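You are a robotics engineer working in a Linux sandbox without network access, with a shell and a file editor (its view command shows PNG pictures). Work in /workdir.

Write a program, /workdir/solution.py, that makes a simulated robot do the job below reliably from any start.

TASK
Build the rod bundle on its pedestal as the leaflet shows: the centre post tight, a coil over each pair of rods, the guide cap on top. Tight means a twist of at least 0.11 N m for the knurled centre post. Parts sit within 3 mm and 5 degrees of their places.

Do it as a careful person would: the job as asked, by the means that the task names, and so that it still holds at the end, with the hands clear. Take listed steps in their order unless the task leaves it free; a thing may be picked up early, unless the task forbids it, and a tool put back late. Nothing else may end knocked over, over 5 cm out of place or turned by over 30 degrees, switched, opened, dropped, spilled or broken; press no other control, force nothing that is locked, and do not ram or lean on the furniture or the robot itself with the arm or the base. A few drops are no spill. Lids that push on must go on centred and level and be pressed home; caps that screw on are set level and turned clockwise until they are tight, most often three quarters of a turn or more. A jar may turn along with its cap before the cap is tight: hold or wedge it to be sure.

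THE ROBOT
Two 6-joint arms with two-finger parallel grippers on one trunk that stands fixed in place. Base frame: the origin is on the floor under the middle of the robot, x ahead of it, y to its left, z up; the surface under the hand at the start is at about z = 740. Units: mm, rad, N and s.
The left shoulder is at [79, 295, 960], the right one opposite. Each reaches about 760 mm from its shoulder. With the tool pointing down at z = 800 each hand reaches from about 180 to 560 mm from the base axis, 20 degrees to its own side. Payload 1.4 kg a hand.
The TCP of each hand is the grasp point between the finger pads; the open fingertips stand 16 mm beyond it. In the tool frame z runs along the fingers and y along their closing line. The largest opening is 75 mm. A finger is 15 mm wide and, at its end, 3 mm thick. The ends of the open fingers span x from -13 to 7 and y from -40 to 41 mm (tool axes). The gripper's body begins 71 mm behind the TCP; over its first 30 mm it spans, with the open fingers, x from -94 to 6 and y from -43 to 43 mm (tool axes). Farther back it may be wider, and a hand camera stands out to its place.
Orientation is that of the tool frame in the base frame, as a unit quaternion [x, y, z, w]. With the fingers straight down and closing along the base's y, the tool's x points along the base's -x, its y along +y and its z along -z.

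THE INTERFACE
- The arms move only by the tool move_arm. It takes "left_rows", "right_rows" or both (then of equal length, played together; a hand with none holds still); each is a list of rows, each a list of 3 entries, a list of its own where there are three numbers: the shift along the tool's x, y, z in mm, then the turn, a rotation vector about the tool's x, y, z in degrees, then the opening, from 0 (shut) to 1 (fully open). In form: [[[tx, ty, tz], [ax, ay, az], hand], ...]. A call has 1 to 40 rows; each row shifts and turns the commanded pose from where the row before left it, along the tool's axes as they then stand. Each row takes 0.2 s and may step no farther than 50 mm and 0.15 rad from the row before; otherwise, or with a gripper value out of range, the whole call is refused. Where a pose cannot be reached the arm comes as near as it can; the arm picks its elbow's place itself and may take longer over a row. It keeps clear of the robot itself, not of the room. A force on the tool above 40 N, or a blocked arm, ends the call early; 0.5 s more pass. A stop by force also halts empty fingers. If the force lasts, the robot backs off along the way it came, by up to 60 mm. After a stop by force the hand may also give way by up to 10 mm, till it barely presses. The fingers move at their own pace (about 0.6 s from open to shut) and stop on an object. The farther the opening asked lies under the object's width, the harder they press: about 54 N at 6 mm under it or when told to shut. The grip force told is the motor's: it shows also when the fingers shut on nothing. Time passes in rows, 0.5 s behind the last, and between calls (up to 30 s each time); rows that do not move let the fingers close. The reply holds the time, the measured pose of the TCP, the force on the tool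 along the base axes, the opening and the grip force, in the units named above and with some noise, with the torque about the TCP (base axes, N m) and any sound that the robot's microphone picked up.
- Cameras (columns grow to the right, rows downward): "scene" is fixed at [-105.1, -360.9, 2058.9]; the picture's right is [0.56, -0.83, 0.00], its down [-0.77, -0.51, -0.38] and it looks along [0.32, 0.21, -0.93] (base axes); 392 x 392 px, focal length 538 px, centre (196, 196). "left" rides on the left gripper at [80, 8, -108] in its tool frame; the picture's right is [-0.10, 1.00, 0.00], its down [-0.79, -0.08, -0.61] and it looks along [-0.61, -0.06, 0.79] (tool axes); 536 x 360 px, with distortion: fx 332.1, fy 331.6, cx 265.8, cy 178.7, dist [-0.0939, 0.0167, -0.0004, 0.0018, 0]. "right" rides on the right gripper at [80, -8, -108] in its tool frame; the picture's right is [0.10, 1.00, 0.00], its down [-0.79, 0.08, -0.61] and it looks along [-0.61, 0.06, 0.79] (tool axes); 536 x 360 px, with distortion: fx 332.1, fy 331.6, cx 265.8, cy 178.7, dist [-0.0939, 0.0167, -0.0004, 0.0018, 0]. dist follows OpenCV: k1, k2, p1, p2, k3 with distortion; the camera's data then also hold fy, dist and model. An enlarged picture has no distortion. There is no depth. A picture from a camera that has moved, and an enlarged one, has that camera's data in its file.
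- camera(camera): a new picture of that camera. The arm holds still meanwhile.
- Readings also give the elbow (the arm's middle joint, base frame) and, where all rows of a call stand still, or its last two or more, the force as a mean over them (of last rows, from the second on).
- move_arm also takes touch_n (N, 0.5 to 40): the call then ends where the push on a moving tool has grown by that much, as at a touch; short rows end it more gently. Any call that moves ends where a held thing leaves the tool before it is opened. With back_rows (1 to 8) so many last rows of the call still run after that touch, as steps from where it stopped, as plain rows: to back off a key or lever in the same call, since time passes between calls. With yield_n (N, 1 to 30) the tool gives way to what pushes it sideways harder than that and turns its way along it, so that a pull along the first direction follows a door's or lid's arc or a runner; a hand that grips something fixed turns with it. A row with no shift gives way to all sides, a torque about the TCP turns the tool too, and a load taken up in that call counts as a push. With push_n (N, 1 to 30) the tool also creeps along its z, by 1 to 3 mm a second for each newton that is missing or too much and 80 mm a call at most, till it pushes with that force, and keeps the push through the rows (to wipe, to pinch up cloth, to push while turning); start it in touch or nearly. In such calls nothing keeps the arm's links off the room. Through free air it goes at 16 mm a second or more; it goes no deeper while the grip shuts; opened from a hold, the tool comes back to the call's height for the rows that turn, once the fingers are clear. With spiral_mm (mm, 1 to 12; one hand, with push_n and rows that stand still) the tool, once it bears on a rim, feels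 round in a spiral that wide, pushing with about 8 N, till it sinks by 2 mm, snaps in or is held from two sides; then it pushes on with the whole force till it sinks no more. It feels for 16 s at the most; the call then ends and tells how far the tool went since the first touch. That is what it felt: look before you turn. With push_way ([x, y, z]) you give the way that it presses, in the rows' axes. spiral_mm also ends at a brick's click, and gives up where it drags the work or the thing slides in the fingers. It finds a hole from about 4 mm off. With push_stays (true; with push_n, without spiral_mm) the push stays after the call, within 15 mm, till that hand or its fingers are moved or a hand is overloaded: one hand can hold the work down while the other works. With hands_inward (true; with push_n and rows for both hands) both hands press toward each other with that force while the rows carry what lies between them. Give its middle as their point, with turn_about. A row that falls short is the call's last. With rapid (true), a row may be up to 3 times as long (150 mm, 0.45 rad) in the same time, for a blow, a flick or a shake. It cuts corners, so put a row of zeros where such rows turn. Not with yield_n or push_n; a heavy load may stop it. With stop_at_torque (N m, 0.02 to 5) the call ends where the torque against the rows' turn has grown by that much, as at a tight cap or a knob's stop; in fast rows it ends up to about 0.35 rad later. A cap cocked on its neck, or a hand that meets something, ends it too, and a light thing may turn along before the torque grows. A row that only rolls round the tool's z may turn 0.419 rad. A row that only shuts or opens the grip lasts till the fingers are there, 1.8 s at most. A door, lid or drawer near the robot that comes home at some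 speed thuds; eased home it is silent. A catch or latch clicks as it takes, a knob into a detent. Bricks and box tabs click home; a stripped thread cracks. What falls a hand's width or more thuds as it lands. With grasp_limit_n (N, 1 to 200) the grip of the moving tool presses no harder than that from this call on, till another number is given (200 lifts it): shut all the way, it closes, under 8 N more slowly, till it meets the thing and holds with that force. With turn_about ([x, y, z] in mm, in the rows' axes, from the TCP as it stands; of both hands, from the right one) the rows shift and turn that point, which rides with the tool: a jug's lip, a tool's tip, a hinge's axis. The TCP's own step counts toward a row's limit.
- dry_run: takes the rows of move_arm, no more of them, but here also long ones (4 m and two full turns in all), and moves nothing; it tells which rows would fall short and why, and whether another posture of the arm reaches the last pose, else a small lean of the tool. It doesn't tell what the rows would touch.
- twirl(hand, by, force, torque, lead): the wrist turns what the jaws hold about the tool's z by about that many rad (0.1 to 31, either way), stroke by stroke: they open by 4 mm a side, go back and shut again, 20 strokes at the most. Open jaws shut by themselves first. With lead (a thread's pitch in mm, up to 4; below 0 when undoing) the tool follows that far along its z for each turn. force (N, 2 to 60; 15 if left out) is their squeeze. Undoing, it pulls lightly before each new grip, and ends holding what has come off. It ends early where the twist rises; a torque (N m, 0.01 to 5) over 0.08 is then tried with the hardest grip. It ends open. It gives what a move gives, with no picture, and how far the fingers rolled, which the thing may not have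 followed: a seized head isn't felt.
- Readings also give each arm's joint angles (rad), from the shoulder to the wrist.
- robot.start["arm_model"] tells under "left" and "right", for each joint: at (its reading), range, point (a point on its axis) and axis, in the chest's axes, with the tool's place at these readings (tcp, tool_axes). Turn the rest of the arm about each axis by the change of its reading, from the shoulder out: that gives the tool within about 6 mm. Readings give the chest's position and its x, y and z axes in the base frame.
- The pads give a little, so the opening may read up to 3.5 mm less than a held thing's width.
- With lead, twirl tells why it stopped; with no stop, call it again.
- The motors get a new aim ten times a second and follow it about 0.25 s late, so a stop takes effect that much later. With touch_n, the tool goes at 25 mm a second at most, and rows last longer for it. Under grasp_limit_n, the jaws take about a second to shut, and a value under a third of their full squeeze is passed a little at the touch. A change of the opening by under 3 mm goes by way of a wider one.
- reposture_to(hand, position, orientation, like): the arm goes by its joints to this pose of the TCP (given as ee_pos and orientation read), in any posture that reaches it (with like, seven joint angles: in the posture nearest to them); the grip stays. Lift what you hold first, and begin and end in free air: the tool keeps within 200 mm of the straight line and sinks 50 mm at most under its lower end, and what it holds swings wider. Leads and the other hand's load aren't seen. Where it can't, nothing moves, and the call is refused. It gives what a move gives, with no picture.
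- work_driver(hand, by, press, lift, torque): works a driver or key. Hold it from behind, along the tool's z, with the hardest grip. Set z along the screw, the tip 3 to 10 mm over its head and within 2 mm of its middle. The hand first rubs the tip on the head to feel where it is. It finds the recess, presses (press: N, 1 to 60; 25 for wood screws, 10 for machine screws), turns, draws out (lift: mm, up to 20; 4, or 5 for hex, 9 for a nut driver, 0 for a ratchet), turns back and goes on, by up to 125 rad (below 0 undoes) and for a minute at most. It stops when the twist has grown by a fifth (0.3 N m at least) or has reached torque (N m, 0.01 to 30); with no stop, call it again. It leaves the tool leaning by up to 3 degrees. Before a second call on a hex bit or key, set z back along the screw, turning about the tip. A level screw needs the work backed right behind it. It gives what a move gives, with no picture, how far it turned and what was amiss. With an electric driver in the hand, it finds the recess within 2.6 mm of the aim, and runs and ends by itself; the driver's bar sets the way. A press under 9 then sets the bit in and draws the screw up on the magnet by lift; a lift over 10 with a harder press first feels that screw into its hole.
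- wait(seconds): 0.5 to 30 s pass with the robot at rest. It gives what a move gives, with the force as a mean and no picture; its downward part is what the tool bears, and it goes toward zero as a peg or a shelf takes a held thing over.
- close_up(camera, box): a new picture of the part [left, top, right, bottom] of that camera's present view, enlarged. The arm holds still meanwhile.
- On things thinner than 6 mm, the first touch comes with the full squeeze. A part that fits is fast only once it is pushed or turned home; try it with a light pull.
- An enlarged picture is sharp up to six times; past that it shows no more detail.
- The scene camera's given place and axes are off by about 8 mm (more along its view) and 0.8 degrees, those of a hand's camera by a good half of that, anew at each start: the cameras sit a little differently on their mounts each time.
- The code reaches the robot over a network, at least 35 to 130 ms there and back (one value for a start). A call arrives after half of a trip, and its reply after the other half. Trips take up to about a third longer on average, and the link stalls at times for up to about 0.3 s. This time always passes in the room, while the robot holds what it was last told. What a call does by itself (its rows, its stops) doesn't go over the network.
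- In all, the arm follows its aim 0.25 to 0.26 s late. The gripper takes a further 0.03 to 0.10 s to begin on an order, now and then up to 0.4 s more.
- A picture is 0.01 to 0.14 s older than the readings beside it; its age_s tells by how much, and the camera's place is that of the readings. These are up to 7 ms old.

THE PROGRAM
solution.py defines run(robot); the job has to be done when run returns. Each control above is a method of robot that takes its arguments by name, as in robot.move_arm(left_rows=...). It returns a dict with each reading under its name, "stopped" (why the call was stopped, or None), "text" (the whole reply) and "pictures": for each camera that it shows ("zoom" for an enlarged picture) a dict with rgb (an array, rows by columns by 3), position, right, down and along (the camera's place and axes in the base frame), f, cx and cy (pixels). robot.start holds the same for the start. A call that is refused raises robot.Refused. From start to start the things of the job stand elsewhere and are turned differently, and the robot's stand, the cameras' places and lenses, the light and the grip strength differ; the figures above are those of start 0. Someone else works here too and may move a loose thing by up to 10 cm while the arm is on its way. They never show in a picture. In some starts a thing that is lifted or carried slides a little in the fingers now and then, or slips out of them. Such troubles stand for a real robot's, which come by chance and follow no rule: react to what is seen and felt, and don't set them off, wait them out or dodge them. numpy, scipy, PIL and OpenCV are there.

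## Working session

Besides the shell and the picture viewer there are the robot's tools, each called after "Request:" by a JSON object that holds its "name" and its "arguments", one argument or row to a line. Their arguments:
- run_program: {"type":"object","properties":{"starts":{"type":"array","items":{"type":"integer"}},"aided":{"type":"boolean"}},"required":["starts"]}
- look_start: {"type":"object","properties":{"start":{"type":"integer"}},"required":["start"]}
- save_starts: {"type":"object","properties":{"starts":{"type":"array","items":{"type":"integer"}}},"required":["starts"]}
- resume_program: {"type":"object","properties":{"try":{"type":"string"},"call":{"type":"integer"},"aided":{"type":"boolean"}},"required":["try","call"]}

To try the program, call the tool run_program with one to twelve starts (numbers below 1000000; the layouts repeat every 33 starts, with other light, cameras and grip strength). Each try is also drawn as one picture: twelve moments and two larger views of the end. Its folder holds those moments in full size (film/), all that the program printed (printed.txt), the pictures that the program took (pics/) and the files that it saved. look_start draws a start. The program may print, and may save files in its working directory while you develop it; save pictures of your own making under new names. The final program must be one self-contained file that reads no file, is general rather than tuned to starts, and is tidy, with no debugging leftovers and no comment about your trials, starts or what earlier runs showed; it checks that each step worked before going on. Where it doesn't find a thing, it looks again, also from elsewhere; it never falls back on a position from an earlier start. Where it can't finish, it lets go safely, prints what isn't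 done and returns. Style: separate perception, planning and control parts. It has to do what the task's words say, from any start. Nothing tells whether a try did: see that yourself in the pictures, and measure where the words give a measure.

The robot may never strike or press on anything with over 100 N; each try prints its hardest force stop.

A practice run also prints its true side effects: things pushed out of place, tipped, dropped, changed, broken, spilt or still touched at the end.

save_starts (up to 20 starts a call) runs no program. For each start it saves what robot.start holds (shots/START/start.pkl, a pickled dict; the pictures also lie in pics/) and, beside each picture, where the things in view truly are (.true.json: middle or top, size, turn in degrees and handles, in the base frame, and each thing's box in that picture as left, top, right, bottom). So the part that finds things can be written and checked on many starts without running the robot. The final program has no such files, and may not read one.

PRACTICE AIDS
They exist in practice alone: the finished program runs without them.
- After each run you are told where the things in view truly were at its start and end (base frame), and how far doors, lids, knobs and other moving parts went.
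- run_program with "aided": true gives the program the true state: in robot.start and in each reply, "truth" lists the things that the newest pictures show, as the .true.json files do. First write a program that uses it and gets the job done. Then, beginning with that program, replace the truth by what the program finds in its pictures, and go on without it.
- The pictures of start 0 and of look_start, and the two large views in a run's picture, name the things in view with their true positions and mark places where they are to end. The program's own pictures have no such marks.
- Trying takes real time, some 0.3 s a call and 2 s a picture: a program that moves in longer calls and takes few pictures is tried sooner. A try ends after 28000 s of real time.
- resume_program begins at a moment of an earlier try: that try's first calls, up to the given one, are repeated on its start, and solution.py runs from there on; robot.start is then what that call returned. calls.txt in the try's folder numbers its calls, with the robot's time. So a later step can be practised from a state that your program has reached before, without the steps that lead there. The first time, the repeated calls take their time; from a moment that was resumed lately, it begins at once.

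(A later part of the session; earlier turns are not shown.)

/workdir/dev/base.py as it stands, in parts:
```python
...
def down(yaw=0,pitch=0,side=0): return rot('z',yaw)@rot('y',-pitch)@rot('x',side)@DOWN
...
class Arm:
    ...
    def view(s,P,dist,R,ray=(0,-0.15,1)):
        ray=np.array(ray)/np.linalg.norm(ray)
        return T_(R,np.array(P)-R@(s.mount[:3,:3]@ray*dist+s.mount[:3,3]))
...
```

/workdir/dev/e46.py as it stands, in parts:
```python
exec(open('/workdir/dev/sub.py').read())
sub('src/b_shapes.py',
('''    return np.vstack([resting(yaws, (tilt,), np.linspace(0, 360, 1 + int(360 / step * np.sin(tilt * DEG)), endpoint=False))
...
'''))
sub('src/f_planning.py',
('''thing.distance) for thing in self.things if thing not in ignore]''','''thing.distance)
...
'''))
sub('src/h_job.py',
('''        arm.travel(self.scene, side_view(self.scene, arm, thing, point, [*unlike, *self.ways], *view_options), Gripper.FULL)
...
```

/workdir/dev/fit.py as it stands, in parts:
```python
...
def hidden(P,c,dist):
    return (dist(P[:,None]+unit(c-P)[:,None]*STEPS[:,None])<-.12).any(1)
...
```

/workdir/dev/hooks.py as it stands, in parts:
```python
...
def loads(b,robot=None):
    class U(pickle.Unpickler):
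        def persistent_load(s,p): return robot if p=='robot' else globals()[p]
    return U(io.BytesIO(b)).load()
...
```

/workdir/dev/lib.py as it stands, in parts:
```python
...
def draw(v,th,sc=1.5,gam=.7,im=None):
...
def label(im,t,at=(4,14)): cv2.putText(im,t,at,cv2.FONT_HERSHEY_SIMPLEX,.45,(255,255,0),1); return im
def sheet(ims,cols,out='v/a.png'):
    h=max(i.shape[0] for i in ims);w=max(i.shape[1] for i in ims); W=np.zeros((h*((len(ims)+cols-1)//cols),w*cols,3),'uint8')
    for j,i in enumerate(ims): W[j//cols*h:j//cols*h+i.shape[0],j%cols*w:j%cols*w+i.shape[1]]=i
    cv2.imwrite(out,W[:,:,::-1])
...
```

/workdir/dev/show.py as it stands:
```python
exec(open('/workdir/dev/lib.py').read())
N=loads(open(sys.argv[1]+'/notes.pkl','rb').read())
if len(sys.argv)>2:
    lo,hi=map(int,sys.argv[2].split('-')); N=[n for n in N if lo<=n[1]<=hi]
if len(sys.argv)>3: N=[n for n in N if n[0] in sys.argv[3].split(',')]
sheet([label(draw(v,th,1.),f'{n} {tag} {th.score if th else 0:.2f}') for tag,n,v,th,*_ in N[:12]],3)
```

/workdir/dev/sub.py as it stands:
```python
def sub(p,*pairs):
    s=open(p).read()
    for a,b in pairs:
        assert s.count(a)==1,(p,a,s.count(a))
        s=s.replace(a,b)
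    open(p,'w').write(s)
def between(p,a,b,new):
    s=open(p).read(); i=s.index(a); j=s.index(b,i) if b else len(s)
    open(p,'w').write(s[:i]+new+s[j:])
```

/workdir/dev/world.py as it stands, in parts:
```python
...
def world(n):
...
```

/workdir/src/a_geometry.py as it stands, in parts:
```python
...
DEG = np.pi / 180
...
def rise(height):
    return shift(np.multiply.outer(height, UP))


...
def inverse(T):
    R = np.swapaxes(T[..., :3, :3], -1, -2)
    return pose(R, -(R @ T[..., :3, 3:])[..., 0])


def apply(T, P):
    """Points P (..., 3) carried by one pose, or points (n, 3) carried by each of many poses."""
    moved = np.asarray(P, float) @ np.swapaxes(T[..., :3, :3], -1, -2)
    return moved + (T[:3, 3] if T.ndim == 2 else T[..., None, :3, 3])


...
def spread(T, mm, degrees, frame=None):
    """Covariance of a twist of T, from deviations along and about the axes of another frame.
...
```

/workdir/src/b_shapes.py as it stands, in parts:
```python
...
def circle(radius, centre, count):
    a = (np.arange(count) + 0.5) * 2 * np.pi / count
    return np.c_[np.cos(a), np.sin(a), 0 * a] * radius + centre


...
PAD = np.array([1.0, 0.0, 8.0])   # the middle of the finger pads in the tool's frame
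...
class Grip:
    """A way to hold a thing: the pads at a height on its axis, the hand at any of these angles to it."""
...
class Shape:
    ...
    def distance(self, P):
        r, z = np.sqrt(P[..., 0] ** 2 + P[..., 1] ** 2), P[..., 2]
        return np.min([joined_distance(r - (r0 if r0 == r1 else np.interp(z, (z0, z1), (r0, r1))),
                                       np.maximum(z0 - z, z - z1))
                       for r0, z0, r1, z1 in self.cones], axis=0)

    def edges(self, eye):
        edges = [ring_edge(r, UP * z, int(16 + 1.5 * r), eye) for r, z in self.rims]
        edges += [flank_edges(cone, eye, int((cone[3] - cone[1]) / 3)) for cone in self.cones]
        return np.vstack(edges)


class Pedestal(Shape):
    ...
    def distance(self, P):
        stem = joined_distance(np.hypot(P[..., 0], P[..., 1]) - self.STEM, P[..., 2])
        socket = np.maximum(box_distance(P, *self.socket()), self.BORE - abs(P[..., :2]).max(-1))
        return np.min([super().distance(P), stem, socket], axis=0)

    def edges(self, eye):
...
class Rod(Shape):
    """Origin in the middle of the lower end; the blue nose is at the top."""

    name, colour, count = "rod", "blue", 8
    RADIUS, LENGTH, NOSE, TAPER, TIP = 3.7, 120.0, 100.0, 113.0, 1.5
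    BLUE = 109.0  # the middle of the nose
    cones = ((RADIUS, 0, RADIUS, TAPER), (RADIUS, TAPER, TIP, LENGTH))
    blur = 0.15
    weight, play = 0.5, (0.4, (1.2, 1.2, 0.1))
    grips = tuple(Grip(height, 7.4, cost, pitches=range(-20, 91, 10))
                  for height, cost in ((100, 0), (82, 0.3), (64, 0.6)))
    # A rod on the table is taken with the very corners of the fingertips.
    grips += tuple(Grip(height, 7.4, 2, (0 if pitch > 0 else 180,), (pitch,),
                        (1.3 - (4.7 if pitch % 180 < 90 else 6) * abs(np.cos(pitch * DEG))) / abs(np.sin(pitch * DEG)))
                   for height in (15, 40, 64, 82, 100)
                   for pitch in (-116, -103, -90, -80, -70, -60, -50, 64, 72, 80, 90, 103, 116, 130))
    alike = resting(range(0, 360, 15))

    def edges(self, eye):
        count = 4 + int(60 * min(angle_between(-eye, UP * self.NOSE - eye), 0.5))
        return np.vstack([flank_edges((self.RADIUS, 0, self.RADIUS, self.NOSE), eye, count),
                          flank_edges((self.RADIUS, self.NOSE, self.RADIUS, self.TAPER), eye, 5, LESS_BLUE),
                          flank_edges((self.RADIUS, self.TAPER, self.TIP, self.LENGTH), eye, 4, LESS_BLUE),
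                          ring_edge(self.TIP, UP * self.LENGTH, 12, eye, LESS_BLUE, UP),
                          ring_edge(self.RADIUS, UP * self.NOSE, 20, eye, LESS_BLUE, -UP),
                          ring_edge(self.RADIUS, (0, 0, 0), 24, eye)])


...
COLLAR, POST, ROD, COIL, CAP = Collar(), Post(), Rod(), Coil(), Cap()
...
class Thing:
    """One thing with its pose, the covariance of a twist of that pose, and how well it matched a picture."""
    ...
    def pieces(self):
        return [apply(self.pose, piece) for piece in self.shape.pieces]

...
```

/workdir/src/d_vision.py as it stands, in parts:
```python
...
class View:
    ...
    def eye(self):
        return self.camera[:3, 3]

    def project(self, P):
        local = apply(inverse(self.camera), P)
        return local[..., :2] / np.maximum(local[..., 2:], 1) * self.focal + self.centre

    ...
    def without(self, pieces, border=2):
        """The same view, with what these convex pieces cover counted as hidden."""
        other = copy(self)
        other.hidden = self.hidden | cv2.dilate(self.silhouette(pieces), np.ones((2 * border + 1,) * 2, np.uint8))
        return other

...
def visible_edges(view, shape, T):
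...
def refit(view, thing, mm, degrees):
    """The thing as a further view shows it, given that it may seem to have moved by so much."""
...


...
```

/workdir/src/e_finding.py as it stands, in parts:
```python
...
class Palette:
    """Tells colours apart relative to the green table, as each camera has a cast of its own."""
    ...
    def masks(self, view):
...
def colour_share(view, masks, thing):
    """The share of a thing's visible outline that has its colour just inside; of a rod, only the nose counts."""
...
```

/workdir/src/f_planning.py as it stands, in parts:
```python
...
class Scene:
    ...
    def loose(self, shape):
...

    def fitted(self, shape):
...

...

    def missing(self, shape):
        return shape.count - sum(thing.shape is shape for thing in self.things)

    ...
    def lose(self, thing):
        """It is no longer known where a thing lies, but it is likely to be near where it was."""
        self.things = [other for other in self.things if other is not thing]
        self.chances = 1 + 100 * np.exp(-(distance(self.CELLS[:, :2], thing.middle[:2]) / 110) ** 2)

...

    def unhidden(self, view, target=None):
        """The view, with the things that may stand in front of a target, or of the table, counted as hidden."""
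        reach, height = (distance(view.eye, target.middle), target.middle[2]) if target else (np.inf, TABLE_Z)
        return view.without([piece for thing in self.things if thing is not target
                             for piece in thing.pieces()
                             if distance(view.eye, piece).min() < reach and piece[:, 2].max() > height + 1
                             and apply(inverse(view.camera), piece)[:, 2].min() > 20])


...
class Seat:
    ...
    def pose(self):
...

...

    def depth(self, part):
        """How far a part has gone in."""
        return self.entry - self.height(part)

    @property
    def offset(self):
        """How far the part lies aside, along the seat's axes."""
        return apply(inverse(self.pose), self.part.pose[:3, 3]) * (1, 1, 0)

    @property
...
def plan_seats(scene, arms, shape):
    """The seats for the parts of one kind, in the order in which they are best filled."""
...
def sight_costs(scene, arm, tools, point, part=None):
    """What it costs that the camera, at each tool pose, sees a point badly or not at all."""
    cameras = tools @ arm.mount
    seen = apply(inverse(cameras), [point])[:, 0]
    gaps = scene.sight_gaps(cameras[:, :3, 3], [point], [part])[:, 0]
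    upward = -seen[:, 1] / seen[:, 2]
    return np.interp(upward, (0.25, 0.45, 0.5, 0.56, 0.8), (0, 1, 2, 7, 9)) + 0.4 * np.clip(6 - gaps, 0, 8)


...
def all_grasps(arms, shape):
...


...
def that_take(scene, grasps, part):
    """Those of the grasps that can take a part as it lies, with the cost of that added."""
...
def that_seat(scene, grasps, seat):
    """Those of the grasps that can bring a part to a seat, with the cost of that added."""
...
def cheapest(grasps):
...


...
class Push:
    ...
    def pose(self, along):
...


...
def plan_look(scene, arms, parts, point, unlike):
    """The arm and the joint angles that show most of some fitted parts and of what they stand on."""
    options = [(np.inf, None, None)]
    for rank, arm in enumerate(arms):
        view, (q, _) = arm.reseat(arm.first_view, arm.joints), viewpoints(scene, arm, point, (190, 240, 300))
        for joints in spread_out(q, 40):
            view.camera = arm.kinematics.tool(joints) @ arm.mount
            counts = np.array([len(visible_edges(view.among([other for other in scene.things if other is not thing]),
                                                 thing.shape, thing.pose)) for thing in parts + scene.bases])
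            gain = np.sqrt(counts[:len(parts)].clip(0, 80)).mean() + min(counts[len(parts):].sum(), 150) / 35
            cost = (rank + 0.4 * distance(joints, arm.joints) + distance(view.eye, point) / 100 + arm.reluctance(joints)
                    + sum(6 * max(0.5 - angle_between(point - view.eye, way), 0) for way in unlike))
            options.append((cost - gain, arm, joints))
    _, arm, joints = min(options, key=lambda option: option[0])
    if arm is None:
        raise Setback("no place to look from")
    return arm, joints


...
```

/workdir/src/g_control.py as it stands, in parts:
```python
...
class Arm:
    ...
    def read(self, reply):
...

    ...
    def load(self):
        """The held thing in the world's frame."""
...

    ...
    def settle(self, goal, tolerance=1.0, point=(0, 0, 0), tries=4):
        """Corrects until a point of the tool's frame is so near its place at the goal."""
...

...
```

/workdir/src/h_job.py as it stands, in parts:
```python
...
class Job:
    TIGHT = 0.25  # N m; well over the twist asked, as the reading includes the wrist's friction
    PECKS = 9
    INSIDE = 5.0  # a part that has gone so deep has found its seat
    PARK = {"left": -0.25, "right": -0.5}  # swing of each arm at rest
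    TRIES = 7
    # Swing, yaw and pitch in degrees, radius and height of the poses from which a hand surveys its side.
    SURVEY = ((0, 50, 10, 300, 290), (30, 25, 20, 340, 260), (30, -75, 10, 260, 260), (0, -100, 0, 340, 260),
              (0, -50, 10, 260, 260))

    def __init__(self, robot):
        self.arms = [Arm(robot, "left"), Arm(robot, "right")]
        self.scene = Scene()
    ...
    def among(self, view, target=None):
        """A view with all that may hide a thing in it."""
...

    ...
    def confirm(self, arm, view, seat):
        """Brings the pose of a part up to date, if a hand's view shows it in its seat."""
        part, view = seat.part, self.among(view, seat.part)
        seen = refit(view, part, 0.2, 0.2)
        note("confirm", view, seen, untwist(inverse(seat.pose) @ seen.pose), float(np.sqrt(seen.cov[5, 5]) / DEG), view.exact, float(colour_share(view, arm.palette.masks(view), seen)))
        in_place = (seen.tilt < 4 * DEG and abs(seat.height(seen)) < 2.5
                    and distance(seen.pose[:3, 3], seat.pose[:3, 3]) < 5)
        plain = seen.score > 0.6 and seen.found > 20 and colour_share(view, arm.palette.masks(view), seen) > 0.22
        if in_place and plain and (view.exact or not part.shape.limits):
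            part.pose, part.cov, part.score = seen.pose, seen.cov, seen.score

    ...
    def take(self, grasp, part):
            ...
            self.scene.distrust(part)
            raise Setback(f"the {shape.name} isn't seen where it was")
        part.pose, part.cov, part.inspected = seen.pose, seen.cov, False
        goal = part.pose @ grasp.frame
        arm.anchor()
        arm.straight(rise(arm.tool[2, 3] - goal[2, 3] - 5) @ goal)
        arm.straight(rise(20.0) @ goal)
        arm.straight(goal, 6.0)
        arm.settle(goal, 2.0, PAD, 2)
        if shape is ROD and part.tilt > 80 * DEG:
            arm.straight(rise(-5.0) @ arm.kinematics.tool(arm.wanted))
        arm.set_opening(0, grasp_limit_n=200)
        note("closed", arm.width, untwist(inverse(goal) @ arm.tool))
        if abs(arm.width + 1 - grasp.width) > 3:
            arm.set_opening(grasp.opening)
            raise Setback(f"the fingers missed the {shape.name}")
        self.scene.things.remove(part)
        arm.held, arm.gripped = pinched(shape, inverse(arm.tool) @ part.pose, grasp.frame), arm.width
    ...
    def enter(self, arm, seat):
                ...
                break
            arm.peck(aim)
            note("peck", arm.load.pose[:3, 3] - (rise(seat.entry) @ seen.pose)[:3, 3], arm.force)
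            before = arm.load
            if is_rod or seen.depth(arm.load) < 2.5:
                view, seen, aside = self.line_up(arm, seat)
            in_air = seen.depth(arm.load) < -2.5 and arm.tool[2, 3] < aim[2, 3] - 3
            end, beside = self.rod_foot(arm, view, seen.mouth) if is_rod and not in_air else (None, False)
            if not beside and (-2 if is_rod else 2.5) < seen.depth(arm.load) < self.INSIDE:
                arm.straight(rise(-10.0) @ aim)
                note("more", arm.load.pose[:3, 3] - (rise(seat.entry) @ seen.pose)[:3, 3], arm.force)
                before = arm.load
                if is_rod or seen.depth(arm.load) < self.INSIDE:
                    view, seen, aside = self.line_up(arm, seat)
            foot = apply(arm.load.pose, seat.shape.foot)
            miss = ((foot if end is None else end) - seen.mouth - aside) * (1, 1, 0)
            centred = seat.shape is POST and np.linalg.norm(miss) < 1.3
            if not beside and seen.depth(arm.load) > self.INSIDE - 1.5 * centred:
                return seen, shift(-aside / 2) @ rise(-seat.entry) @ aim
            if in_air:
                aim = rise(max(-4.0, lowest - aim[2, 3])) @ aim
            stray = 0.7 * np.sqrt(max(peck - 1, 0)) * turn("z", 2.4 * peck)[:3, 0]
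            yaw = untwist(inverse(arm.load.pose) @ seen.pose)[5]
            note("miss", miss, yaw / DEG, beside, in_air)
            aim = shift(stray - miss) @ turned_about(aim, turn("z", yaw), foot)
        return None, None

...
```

```bash
cd /workdir && cat > dev/q22.py <<'EOF'
exec(open('/workdir/dev/lib.py').read())
def note(*a): pass
for run in sys.argv[1:]:
    N=loads(open(run+'/notes.pkl','rb').read())
    f=sorted(glob.glob(run+'/job_*.pkl'))[0]; n,job=loads(open(f,'rb').read()); pal=job.arms[0].palette
    line=''
    for tag,n,v,th,*_ in N:
        if tag=='confirm' and th.shape in (ROD,COIL):
            others=[t for t in v.blockers if t.shape is th.shape and t.fitted and distance(t.middle,th.middle)>6]
            w=v.without([p for t in others for p in t.pieces()],1) if others else v
            pl=pose(np.eye(3) if th.shape is ROD else th.pose[:3,:3],th.pose[:3,3])
            a=refit(w,Thing(th.shape,pl,spread(pl,*th.shape.play,pl)),.2,.2)
            pal=Palette([v]); 
            line+=f'\n  {n} {th.shape.name} {th.score:.2f}/{th.found} -> {a.score:.2f}/{a.found} col {colour_share(w,pal.masks(w),a):.2f}'
    print(run,line)
EOF
python dev/q22.py runs/033_start63 runs/033_start54 runs/033_start49 runs/030_start91 runs/030_start84 runs/032_start42 2>&1 | paste - - - | cut -c1-200
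```

```text
runs/033_start63 	  176 rod 0.86/67 -> 0.86/67 col 1.00	  199 rod 0.84/37 -> 0.84/37 col 0.86
  219 rod 0.78/59 -> 0.96/25 col 0.00	  239 rod 0.88/75 -> 0.94/47 col 0.62	  272 rod 0.29/20 -> 0.32/23 col 0.00
  274 rod 0.37/32 -> 0.46/39 col 0.00	  276 rod 0.50/41 -> 0.47/17 col 0.00	  278 rod 0.42/38 -> 0.42/19 col 0.00
  280 rod 0.62/53 -> 0.00/0 col 0.00	  299 rod 0.78/63 -> 1.00/22 col 0.00	  320 rod 0.97/74 -> 0.97/38 col 0.00
  467 rod 0.81/56 -> 0.87/26 col 0.75	runs/033_start54 	  175 rod 0.92/70 -> 0.91/69 col 0.88
  194 rod 0.90/85 -> 0.92/36 col 0.00	  213 rod 0.95/90 -> 0.98/48 col 0.88	  235 rod 0.89/81 -> 0.84/21 col 0.00
  253 rod 0.71/57 -> 0.95/36 col 0.75	  271 rod 0.77/64 -> 0.95/19 col 0.00	  292 rod 0.79/66 -> 0.97/31 col 0.00
  310 rod 0.90/60 -> 0.89/24 col 1.00	  333 coil 0.98/51 -> 0.98/51 col 0.75	  335 coil 0.90/37 -> 0.90/38 col 0.71
  349 coil 0.94/51 -> 0.96/52 col 0.81	  361 coil 0.92/49 -> 0.91/48 col 0.92	  373 coil 0.87/46 -> 0.89/48 col 0.91
  375 coil 1.00/44 -> 1.00/26 col 1.00	  401 coil 0.89/62 -> 0.95/52 col 0.98	  422 coil 0.94/63 -> 0.97/62 col 0.98
  434 coil 0.77/53 -> 1.00/29 col 0.97	  436 coil 0.96/64 -> 1.00/41 col 0.93	  462 coil 0.87/58 -> 0.98/41 col 0.86
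  474 coil 0.84/58 -> 1.00/29 col 0.97	  476 coil 0.85/58 -> 1.00/42 col 0.93	  487 coil 0.83/57 -> 1.00/27 col 0.89
  513 coil 0.00/0 -> 0.00/0 col 1.00	  513 coil 0.81/34 -> 1.00/32 col 0.97	  513 coil 1.00/21 -> 1.00/21 col 1.00
  513 coil 0.76/50 -> 1.00/48 col 1.00	  515 coil 0.78/42 -> 0.97/33 col 0.94	  515 coil 0.77/54 -> 1.00/35 col 0.97
  515 coil 0.00/0 -> 0.00/0 col 0.80	  515 coil 1.00/21 -> 1.00/21 col 0.81	  518 coil 0.67/35 -> 0.94/31 col 0.58
  518 coil 0.00/0 -> 0.00/0 col 1.00	  518 coil 0.90/61 -> 0.97/29 col 0.90	  518 coil 1.00/22 -> 1.00/21 col 0.67
runs/033_start49 	  233 rod 0.91/64 -> 0.89/63 col 1.00	  251 rod 0.84/62 -> 0.85/63 col 1.00
  269 rod 0.83/60 -> 0.82/59 col 1.00	  288 rod 0.72/51 -> 0.97/28 col 0.00	  311 rod 0.81/57 -> 0.95/18 col 0.00
  328 rod 0.86/60 -> 0.89/25 col 0.00	  346 rod 0.75/53 -> 0.97/29 col 0.75	  364 rod 0.77/53 -> 0.87/20 col 0.00
  384 coil 1.00/53 -> 1.00/53 col 0.89	  404 coil 0.97/63 -> 1.00/54 col 0.85	  426 coil 0.94/65 -> 1.00/53 col 0.92
  445 coil 0.78/54 -> 1.00/40 col 1.00	  485 coil 0.00/0 -> 0.00/0 col 0.14	  485 coil 1.00/37 -> 1.00/30 col 0.87
  485 coil 0.98/41 -> 1.00/41 col 0.90	  485 coil 0.90/63 -> 1.00/39 col 0.97	  487 coil 0.81/43 -> 1.00/41 col 0.93
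  487 coil 0.00/0 -> 0.00/0 col 1.00	  487 coil 0.88/60 -> 1.00/47 col 0.85	  487 coil 1.00/24 -> 1.00/24 col 0.79
  490 coil 0.36/15 -> 0.56/15 col 0.85	  490 coil 0.66/45 -> 0.67/24 col 0.86	  490 coil 0.00/0 -> 0.00/0 col 1.00
  490 coil 0.61/14 -> 0.61/14 col 0.74	  492 coil 0.83/44 -> 1.00/46 col 0.93	  492 coil 0.96/53 -> 0.96/53 col 0.91
  492 coil 0.00/0 -> 0.00/0 col 1.00	  492 coil 1.00/14 -> 1.00/14 col 0.00	runs/030_start91 
  212 rod 0.89/81 -> 0.89/82 col 0.94	  231 rod 0.85/79 -> 0.98/40 col 0.62	  249 rod 0.95/71 -> 0.97/28 col 0.00
  269 rod 0.95/90 -> 0.98/41 col 0.00	  287 rod 0.86/75 -> 0.97/31 col 0.00	  306 rod 0.86/73 -> 0.89/25 col 0.00
  326 rod 0.94/79 -> 0.94/30 col 0.00	  350 rod 0.74/42 -> 0.81/22 col 1.00	  369 coil 0.98/52 -> 0.98/52 col 0.92
  371 coil 1.00/43 -> 1.00/44 col 0.86	  391 coil 0.94/65 -> 0.97/57 col 0.98	  413 coil 0.97/65 -> 1.00/61 col 0.93
  430 coil 0.00/0 -> 0.00/0 col 0.00	  432 coil 0.91/62 -> 1.00/48 col 0.90	  471 coil 0.00/0 -> 0.00/0 col 1.00
  471 coil 0.96/24 -> 1.00/25 col 0.96	  471 coil 0.85/35 -> 1.00/30 col 0.80	  471 coil 0.81/57 -> 1.00/30 col 0.90
  473 coil 0.86/37 -> 0.97/35 col 0.94	  473 coil 0.91/62 -> 1.00/45 col 0.84	  473 coil 0.00/0 -> 0.00/0 col 1.00
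  473 coil 1.00/27 -> 1.00/25 col 0.88	  476 coil 0.00/0 -> 0.00/0 col 0.78	  476 coil 0.00/0 -> 0.00/0 col 1.00
  476 coil 0.85/58 -> 0.98/45 col 0.93	  476 coil 0.81/30 -> 1.00/28 col 0.82	  478 coil 1.00/38 -> 1.00/36 col 0.78
  478 coil 0.00/0 -> 0.00/0 col 0.67	  478 coil 0.88/60 -> 1.00/30 col 0.93	  478 coil 0.94/17 -> 1.00/16 col 0.81
runs/030_start84 	  170 rod 0.84/61 -> 0.84/61 col 1.00	  186 rod 0.89/65 -> 0.89/66 col 1.00
  204 rod 0.84/66 -> 1.00/27 col 0.00	  249 rod 0.90/63 -> 0.85/39 col 1.00	  267 rod 0.85/61 -> 0.95/21 col 1.00
  285 rod 0.86/59 -> 0.81/21 col 0.00	  303 rod 0.81/58 -> 0.92/23 col 0.00	  321 rod 0.77/53 -> 0.89/17 col 0.00
  342 coil 0.98/51 -> 0.98/51 col 0.85	  376 coil 1.00/65 -> 1.00/50 col 0.94	  396 coil 0.90/62 -> 1.00/47 col 0.98
  419 coil 0.86/59 -> 1.00/38 col 0.97	  445 coil 0.00/0 -> 0.00/0 col 0.50	  445 coil 0.82/41 -> 0.95/38 col 0.92
  445 coil 1.00/27 -> 0.96/26 col 0.85	  445 coil 0.92/61 -> 1.00/50 col 0.96	  447 coil 1.00/45 -> 1.00/44 col 0.91
  447 coil 0.97/67 -> 0.94/47 col 0.92	  447 coil 1.00/14 -> 1.00/14 col 0.93	  447 coil 1.00/30 -> 1.00/30 col 0.93
  450 coil 1.00/29 -> 1.00/38 col 0.97	  450 coil 0.00/0 -> 0.00/0 col 1.00	  450 coil 0.83/57 -> 0.96/54 col 0.98
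  450 coil 0.88/43 -> 0.95/42 col 0.66	  463 coil 0.78/54 -> 0.97/33 col 1.00	  465 coil 0.78/53 -> 1.00/32 col 0.97
runs/032_start42 	  219 rod 0.85/69 -> 0.85/69 col 1.00	  238 rod 0.90/72 -> 0.88/70 col 1.00
  257 rod 0.80/68 -> 0.00/0 col 0.00	  281 rod 0.71/57 -> 0.91/30 col 0.00	  301 rod 0.72/50 -> 0.86/30 col 0.75
  322 rod 0.80/55 -> 0.88/23 col 0.00	  344 rod 0.78/54 -> 0.96/27 col 0.00	  363 rod 0.80/56 -> 0.84/38 col 0.00
  402 coil 0.98/52 -> 1.00/53 col 0.92	  422 coil 0.93/62 -> 0.98/56 col 0.91	  434 coil 0.91/63 -> 1.00/53 col 0.77
  471 coil 0.84/58 -> 1.00/44 col 0.98	  523 coil 0.69/48 -> 1.00/45 col 0.96	  525 coil 0.84/58 -> 0.97/28 col 0.97
  580 coil 1.00/22 -> 1.00/22 col 0.95	  580 coil 0.84/58 -> 1.00/40 col 1.00	  580 coil 0.00/0 -> 0.00/0 col 1.00
  580 coil 0.91/39 -> 1.00/31 col 1.00	  583 coil 1.00/31 -> 1.00/30 col 0.97	  583 coil 0.00/0 -> 0.00/0 col 1.00
  583 coil 0.80/55 -> 0.98/48 col 1.00	  583 coil 0.64/29 -> 0.83/29 col 0.63	  585 coil 0.74/39 -> 0.95/35 col 0.59
  585 coil 0.00/0 -> 0.00/0 col 1.00	  585 coil 0.88/51 -> 1.00/31 col 0.97	  585 coil 1.00/20 -> 1.00/20 col 0.90
```

```bash
cd /workdir && cp -r src src_old9 && cat > dev/e47.py <<'EOF'
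exec(open('/workdir/dev/sub.py').read())
sub('src/f_planning.py',
('''    return np.interp(upward, (0.25, 0.45, 0.5, 0.56, 0.8), (0, 1, 2, 7, 9)) + 0.4 * np.clip(6 - gaps, 0, 8)
''','''    return np.interp(upward, (0.25, 0.43, 0.47, 0.51, 0.55), (0, 0.8, 2, 5, 20)) + 0.4 * np.clip(6 - gaps, 0, 8)
'''),
('''    def unhidden(self, view, target=None):''','''    def singled_out(self, view, part):
        """The view, with the fitted things that could be taken for a part counted as hidden."""
        alike = [other for other in self.fitted(part.shape) if other is not part]
        return view.without([piece for other in alike for piece in other.pieces()], 1) if alike else view

    def unhidden(self, view, target=None):'''),
('''            counts = np.array([len(visible_edges(view.among([other for other in scene.things if other is not thing]),
                                                 thing.shape, thing.pose)) for thing in parts + scene.bases])
''','''            counts = np.array([len(visible_edges(scene.singled_out(view, thing).among(scene.all_but(thing)),
                                                 thing.shape, thing.pose)) for thing in parts + scene.bases])
'''),
('''    def missing(self, shape):''','''    def all_but(self, thing):
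        return [other for other in self.things if other is not thing]

    def missing(self, shape):'''),
('''        self.things = [other for other in self.things if other is not thing]
        self.chances''','''        self.things = self.all_but(thing)
        self.chances'''),
('''    def depth(self, part):
        """How far a part has gone in."""
        return self.entry - self.height(part)
''','''    def depth(self, part):
        """How far a part has gone in."""
        return self.entry - self.height(part)

    @property
    def inside(self):
        """The depth at which a part has found the seat.  On the table, it only has to come down."""
        return 5.0 if self.entry else -3.0
'''))
sub('src/h_job.py',
('''    INSIDE = 5.0  # a part that has gone so deep has found its seat
''',''),
('''        seen = refit(view, part, 0.2, 0.2)
''','''        seen = refit(self.scene.singled_out(view, part), part, 0.2, 0.2)
'''),
('plain = seen.score > 0.6 and seen.found > 20 and','plain = seen.score > 0.7 and seen.found > 15 and'),
('''< seen.depth(arm.load) < self.INSIDE:
                arm.straight''','''< seen.depth(arm.load) < seat.inside:
                arm.straight'''),
('if is_rod or seen.depth(arm.load) < self.INSIDE:','if is_rod or seen.depth(arm.load) < seat.inside:'),
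('''            if not beside and seen.depth(arm.load) > self.INSIDE - 1.5 * centred:
''','''            if not beside and np.linalg.norm(miss) < 7 and seen.depth(arm.load) > seat.inside - 1.5 * centred:
'''),
('''        arm.settle(goal, 2.0, PAD, 2)
        if shape is ROD and''','''        arm.settle(goal, 2.0, PAD, 3)
        if distance(apply(arm.tool, PAD), apply(goal, PAD)) > 4:
            arm.settle(goal, 3.0, PAD, 3)
        if shape is ROD and'''))
sub('src/b_shapes.py',
('''    grips = tuple(Grip(height, 7.4, cost, pitches=range(-20, 91, 10))
                  for height, cost in ((100, 0), (82, 0.3), (64, 0.6)))
''','''    grips = tuple(Grip(height, 7.4, (100 - height) / 60, pitches=range(-20, 91, 10))
                  for height in (100, 88, 76, 64, 52))
'''))
EOF
python dev/e47.py && (OMP_NUM_THREADS=1 python dev/q21.py ROD 5 10 13 17 21 25 0 > v/r0.txt 2>&1 &) ; sleep 1; OMP_NUM_THREADS=1 python dev/q21.py ROD 6 19 20 23 30 31 9 > v/r1.txt 2>&1; sleep 15; cat v/r0.txt v/r1.txt | sort -n
```

```text
5 [ 480. -110.]: rp30h76d8=7/4(0.46) rp30h76d8=8/5(0.46) lp50h52d8=11/8(0.43) rp40h64d8=9/6(0.46) lp30h64d8=8/5(0.42) lp30h64d8=8/5(0.42) lp40h64d8=9/6(0.47) rp60h52=14/11(0.45) 30s
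6 [ 480. -110.]: rp30h76d8=8/5(0.47) rp30h76d8=8/5(0.47) lp50h52d8=11/8(0.42) rp40h64d8=9/6(0.47) lp30h64d8=8/5(0.41) lp30h76d8=8/5(0.46) lp40h64d8=9/6(0.46) lp60h52=14/10(0.45) 31s
9 [480. -10.]: rp40h64d8=9/6(0.45) rp50h52d8=10/7(0.41) lp40h64d8=10/6(0.46) lp30h64d8=8/5(0.41) lp20h88d8=5/3(0.44) lp20h88d8=5/3(0.44) lp20h88d8=6/4(0.44) lp20h88d8=7/6(0.44) 28s
10 [ 430. -160.]: rp20h88d8=4/2(0.44) rp20h88d8=5/3(0.44) rp20h100d8=6/4(0.47) rp-20h100=9/6(0.16) rp30h76d8=7/5(0.46) rp30h76d8=7/5(0.46) lp40h64d8=9/6(0.46) rp30h88d8=13/11(0.51) 35s
13 [ 430. -110.]: rp20h88d8=5/2(0.43) rp20h88d8=7/3(0.43) rp30h64d8=8/5(0.40) lp40h64d8=9/6(0.46) lp30h76d8=7/5(0.47) lp30h76d8=7/5(0.47) lp30h64d8=8/5(0.41) rp30h88d8=12/10(0.51) 35s
17 [ 430. -110.]: rp20h88d8=5/2(0.44) rp20h88d8=7/3(0.44) rp30h64d8=8/5(0.40) lp40h64d8=10/7(0.47) lp30h76d8=7/5(0.47) lp30h76d8=7/5(0.47) lp30h64d8=8/5(0.42) rp30h88d8=12/11(0.51) 35s
19 [ 494. -113.]: rp30h76d8=7/4(0.47) rp30h76d8=8/5(0.47) lp50h52d8=11/8(0.41) rp40h64d8=9/6(0.46) lp40h64d8=9/6(0.45) lp40h64d8=9/6(0.45) lp40h64d8=9/6(0.45) lp60h52=14/10(0.44) 30s
20 [ 480. -110.]: rp30h76d8=7/4(0.46) rp30h76d8=8/4(0.46) lp50h52d8=11/8(0.43) rp40h64d8=9/6(0.45) lp30h64d8=8/5(0.41) lp30h64d8=8/5(0.41) rp30h76d8=9/6(0.46) rp60h52=14/10(0.44) 31s
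21 [480. -60.]: rp30h76d8=8/4(0.47) rp40h64d8=9/6(0.46) lp40h64d8=10/7(0.45) lp40h64d8=9/6(0.45) lp30h76d8=7/4(0.46) lp30h76d8=6/4(0.46) lp30h64d8=8/5(0.40) lp30h88d8=12/10(0.51) 29s
23 [480. -60.]: rp30h76d8=8/4(0.45) rp40h64d8=9/6(0.45) lp40h64d8=10/7(0.46) lp40h64d8=9/6(0.46) lp30h76d8=8/5(0.47) lp30h76d8=7/5(0.47) lp30h64d8=9/5(0.41) rp60h52=14/10(0.43) 30s
25 [530. -60.]: rp40h64d8=10/6(0.46) rp40h64d8=10/6(0.46) lp50h52d8=11/8(0.41) lp50h52d8=10/7(0.41) lp40h64d8=9/6(0.45) lp30h76=8/5(0.46) lp40h64d8=9/6(0.45) lp30h88d8=13/11(0.51) 23s
30 [ 480. -160.]: rp20h88d8=5/3(0.44) rp20h88d8=8/4(0.44) rp30h76d8=9/6(0.46) lp50h52d8=11/8(0.42) rp30h76d8=8/5(0.46) rp30h76d8=8/5(0.46) lp50h52d8=10/7(0.42) lp60h52=14/10(0.44) 28s
31 [480. -60.]: rp40h64d8=10/6(0.46) rp40h64d8=10/6(0.46) lp40h64d8=10/7(0.46) lp40h64d8=9/6(0.46) lp30h76d8=7/5(0.47) lp30h76d8=7/5(0.47) lp30h64d8=8/5(0.41) lp60h52=14/11(0.45) 28s
```

```bash
cd /workdir && cat > dev/q23.py <<'EOF'
exec(open('/workdir/dev/world.py').read())
def note(*a): pass
for n in map(int,sys.argv[1:]):
    job=world(n); sc=job.scene; arms=job.arms; T0=time.time()
    for sh in (COLLAR,POST):
        s=plan_seats(sc,arms,sh)[0]; sc.things.remove(sc.loose(sh)[0]); sc.things.append(Thing(sh,s.pose,fitted=True))
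    sc.fitted(POST)[0].pose=sc.fitted(COLLAR)[0].pose@rise(20.)
    seats=plan_seats(sc,arms,ROD); rods=sc.loose(ROD)
    mid=np.mean([r.middle for r in rods],0); rod=min(rods,key=lambda r:distance(r.middle,mid))
    sc.things=[t for t in sc.things if t.shape is not ROD]
    takers=that_take(sc,all_grasps(arms,ROD),rod)
    line=f'{n} {job.pedestal.pose[:2,3]}:'
    for s in seats:
        s2=copy(sc); s2.things=sc.things+[Thing(ROD,o.pose) for o in seats if o is not s]
        g=cheapest(that_seat(s2,takers,s)); d=s.pose[:2,3]-job.pedestal.pose[:2,3]
        line+=f' {np.arctan2(d[1],d[0])/DEG:.0f}:{g.arm.side[0] if g.arm else "-"}{g.cost:.0f}'
    print(line,f'{time.time()-T0:.0f}s',flush=True)
EOF
(OMP_NUM_THREADS=1 python dev/q23.py 5 10 13 21 25 0 > v/r0.txt 2>&1 &) ; OMP_NUM_THREADS=1 python dev/q23.py 19 23 30 31 9 27 > v/r1.txt 2>&1; sleep 5; cat v/r0.txt v/r1.txt | sort -n
```

```text
0 [380. -60.]: -71:l8 -19:l8 -109:l7 19:l6 -161:l7 71:l7 161:l6 109:l6 4s
5 [ 480. -110.]: -19:r32 -71:r29 19:l20 -109:r14 71:l17 -161:r14 109:l14 161:r14 3s
9 [480. -10.]: -19:l21 -71:l14 19:l16 -109:r14 71:l7 -161:l8 109:l6 161:l7 3s
10 [ 430. -160.]: -71:r8 -19:r9 -109:r8 19:r13 -161:r11 71:r12 161:r8 109:r9 4s
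13 [ 430. -110.]: -71:r11 -19:r13 -109:r12 19:r13 -161:l9 71:l11 161:r11 109:r11 4s
19 [ 494. -113.]: -19:r21 -71:r14 19:r15 -109:r14 71:r14 -161:r14 109:l14 161:l14 3s
21 [480. -60.]: -19:l31 -71:r29 19:l16 -109:r14 71:l10 -161:l12 109:l12 161:l12 3s
23 [480. -60.]: -19:r28 -71:r27 19:l17 -109:r14 71:l10 -161:r14 109:l14 161:r14 3s
25 [530. -60.]: -19:r30 -71:r29 19:l30 -109:r14 71:l29 -161:r14 109:l14 161:l13 2s
27 [ 380. -160.]: -71:r6 -19:r6 -109:r6 19:r7 -161:r6 71:r7 161:r6 109:r6 5s
30 [ 480. -160.]: -71:r14 -19:r20 -109:r14 19:r14 -161:r14 71:r14 161:l14 109:l14 3s
31 [480. -60.]: -19:l31 -71:r29 19:l17 -109:r14 71:l10 -161:l14 109:l14 161:l14 3s
```

```bash
cd /workdir && python - <<'EOF'
import pickle,numpy as np
start,log=pickle.load(open('runs/033_start63/log.pkl','rb'))
for i in [151,153,177,201,221,242,246,247,248,249,250,281,302,323]:
    r=log[i][2]
    if 'truth' in r:
        print(i+1,[(t['centre'],t['tilt']) for t in r['truth'] if ('tipped' in t['name'] and t['centre'][1]>-20) or 'board' in t['name']])
EOF
python dev/show.py runs/033_start63 150-330 above,rack
```

```text
152 [([486.0, 112.0, 810.0], 0), ([486.0, 74.0, 810.0], 0), ([486.0, 36.0, 810.0], 0), ([486.0, -2.0, 810.0], 0), ([530.0, 112.0, 810.0], 0), ([530.0, 74.0, 810.0], 0), ([530.0, 36.0, 810.0], 0), ([530.0, -2.0, 810.0], 0), ([480.0, 55.0, 753.0], 0)]
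154 [([486.0, 112.0, 810.0], 0), ([486.0, 74.0, 810.0], 0), ([486.0, 36.0, 810.0], 0), ([486.0, -2.0, 810.0], 0), ([530.0, 112.0, 810.0], 0), ([530.0, 74.0, 810.0], 0), ([530.0, 36.0, 810.0], 0), ([530.0, -2.0, 810.0], 0), ([480.0, 55.0, 753.0], 0)]
178 [([486.0, 112.0, 810.0], 0), ([486.0, 74.0, 810.0], 0), ([486.0, 36.0, 810.0], 0), ([530.0, 112.0, 810.0], 0), ([530.0, 74.0, 810.0], 0), ([530.0, 36.0, 810.0], 0), ([530.0, -2.0, 810.0], 0), ([480.0, 55.0, 753.0], 0)]
202 [([486.0, 112.0, 810.0], 0), ([486.0, 74.0, 810.0], 0), ([530.0, 112.0, 810.0], 0), ([530.0, 74.0, 810.0], 0), ([530.0, 36.0, 810.0], 0), ([530.0, -2.0, 810.0], 0), ([480.0, 55.0, 753.0], 0)]
222 [([486.0, 112.0, 810.0], 0), ([486.0, 74.0, 810.0], 0), ([530.0, 112.0, 810.0], 0), ([530.0, 74.0, 810.0], 0), ([530.0, 36.0, 810.0], 0), ([480.0, 55.0, 753.0], 0)]
243 [([486.0, 74.0, 810.0], 0), ([530.0, 112.0, 810.0], 0), ([530.0, 74.0, 810.0], 0), ([530.0, 36.0, 810.0], 0), ([480.0, 55.0, 753.0], 0)]
247 [([486.0, 74.0, 810.0], 0), ([530.0, 112.0, 810.0], 0), ([530.0, 74.0, 810.0], 0), ([530.0, 36.0, 810.0], 0), ([480.0, 55.0, 753.0], 0)]
248 [([486.0, 74.0, 810.0], 0), ([530.0, 112.0, 810.0], 0), ([530.0, 74.0, 810.0], 0), ([530.0, 36.0, 810.0], 0), ([480.0, 55.0, 753.0], 0)]
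249 [([485.0, 76.0, 810.0], 2), ([530.0, 112.0, 810.0], 0), ([530.0, 74.0, 810.0], 0), ([530.0, 36.0, 810.0], 0), ([480.0, 55.0, 753.0], 0)]
250 [([485.0, 75.0, 811.0], 2), ([530.0, 112.0, 810.0], 0), ([530.0, 74.0, 810.0], 0), ([530.0, 36.0, 810.0], 0), ([480.0, 55.0, 753.0], 0)]
251 [([492.0, 80.0, 872.0], 3), ([530.0, 112.0, 810.0], 0), ([530.0, 74.0, 810.0], 0), ([530.0, 36.0, 810.0], 0), ([480.0, 55.0, 753.0], 0)]
282 [([530.0, 112.0, 810.0], 0), ([530.0, 74.0, 810.0], 0), ([530.0, 36.0, 810.0], 0), ([480.0, 55.0, 753.0], 0)]
303 [([530.0, 112.0, 810.0], 0), ([530.0, 74.0, 810.0], 0), ([480.0, 55.0, 753.0], 0)]
324 [([530.0, 74.0, 810.0], 0), ([480.0, 55.0, 753.0], 0)]
```

View /workdir/v/a.png

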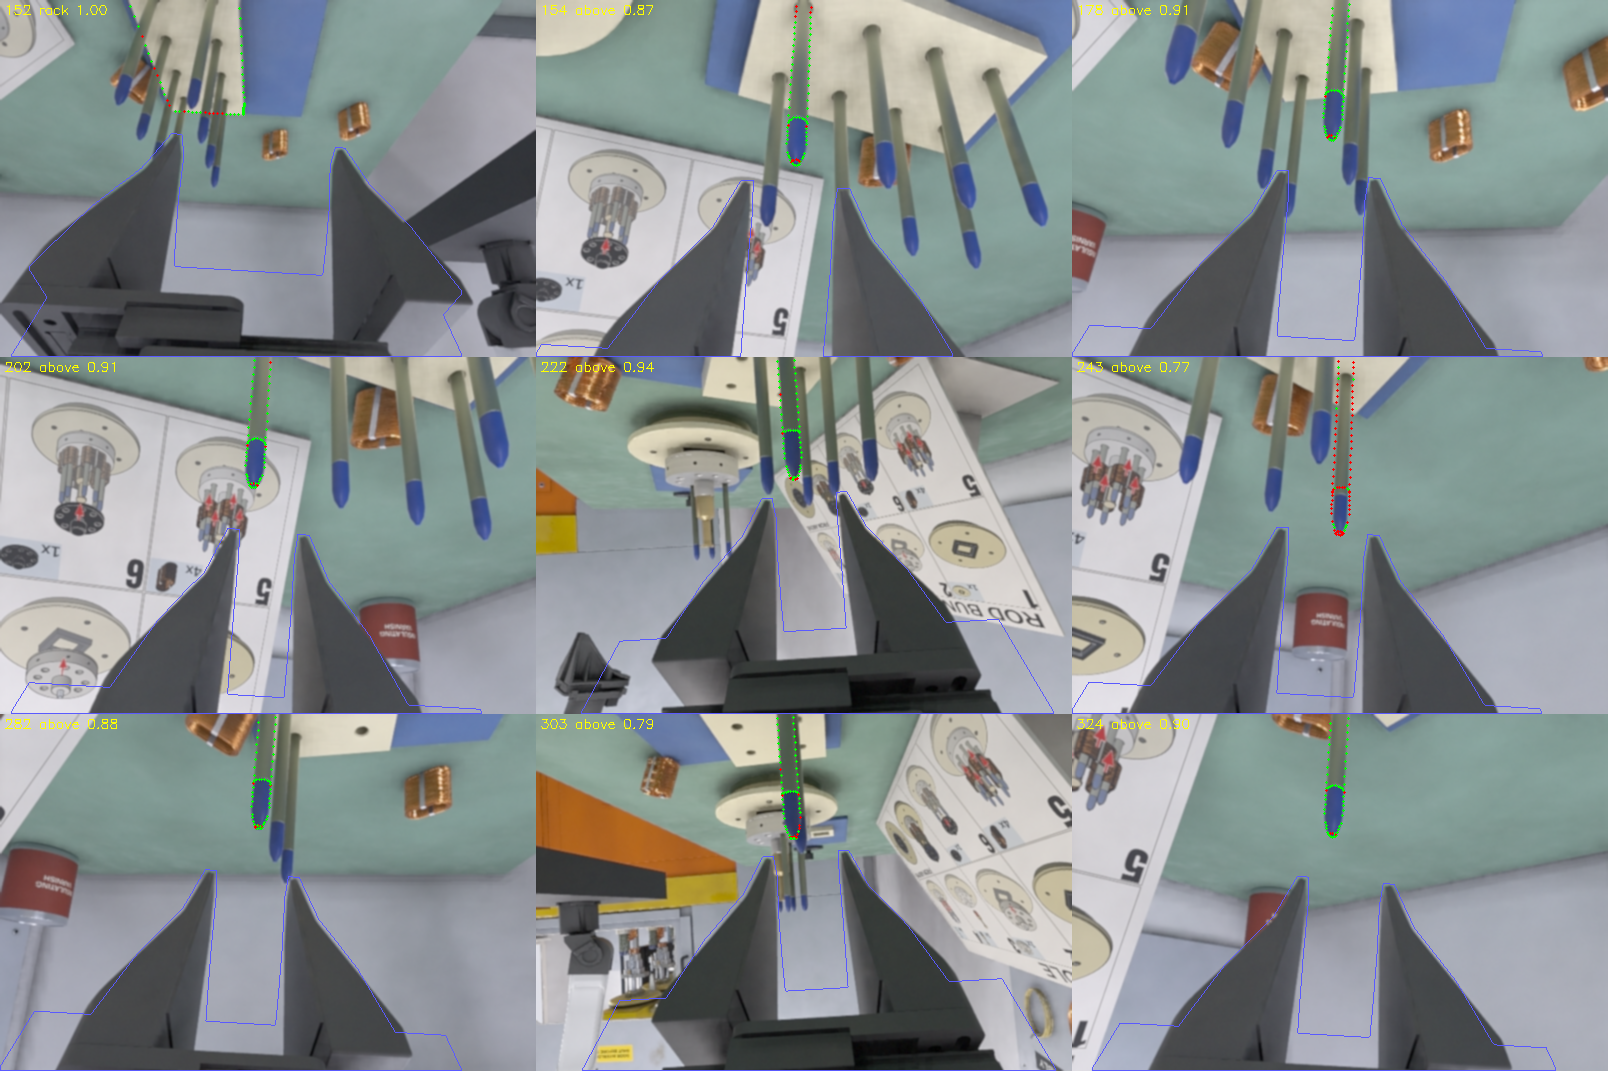

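```bash
cd /workdir && cat > dev/q24.py <<'EOF'
exec(open('/workdir/dev/lib.py').read())
ims=[]
for run in sys.argv[1:]:
    N=loads(open(run+'/notes.pkl','rb').read())
    for tag,n,v,th,ex in N:
        if tag=='above' and th.shape is ROD:
            pr=ex[0][0]; im=draw(v,None,.75)
            for t,c in [(pr,(255,0,0))]+[(b,(255,255,0)) for b in v.blockers if b.shape is ROD and not b.fitted]:
                E=ROD.edges(apply(inverse(t.pose),v.eye)); E=E[E[:,2]>95]
                for p in v.project(apply(t.pose,E[:,:3]))*.75: cv2.circle(im,(int(p[0]),int(p[1])),1,c,-1)
            ims.append(label(im,f'{run[-2:]} {n} {th.score:.2f} {(th.middle-pr.middle).round(0)}'))
sheet(ims[:24],4)
EOF
python dev/q24.py runs/033_start63 runs/033_start54 runs/030_start91
```

```text
(no output)
```

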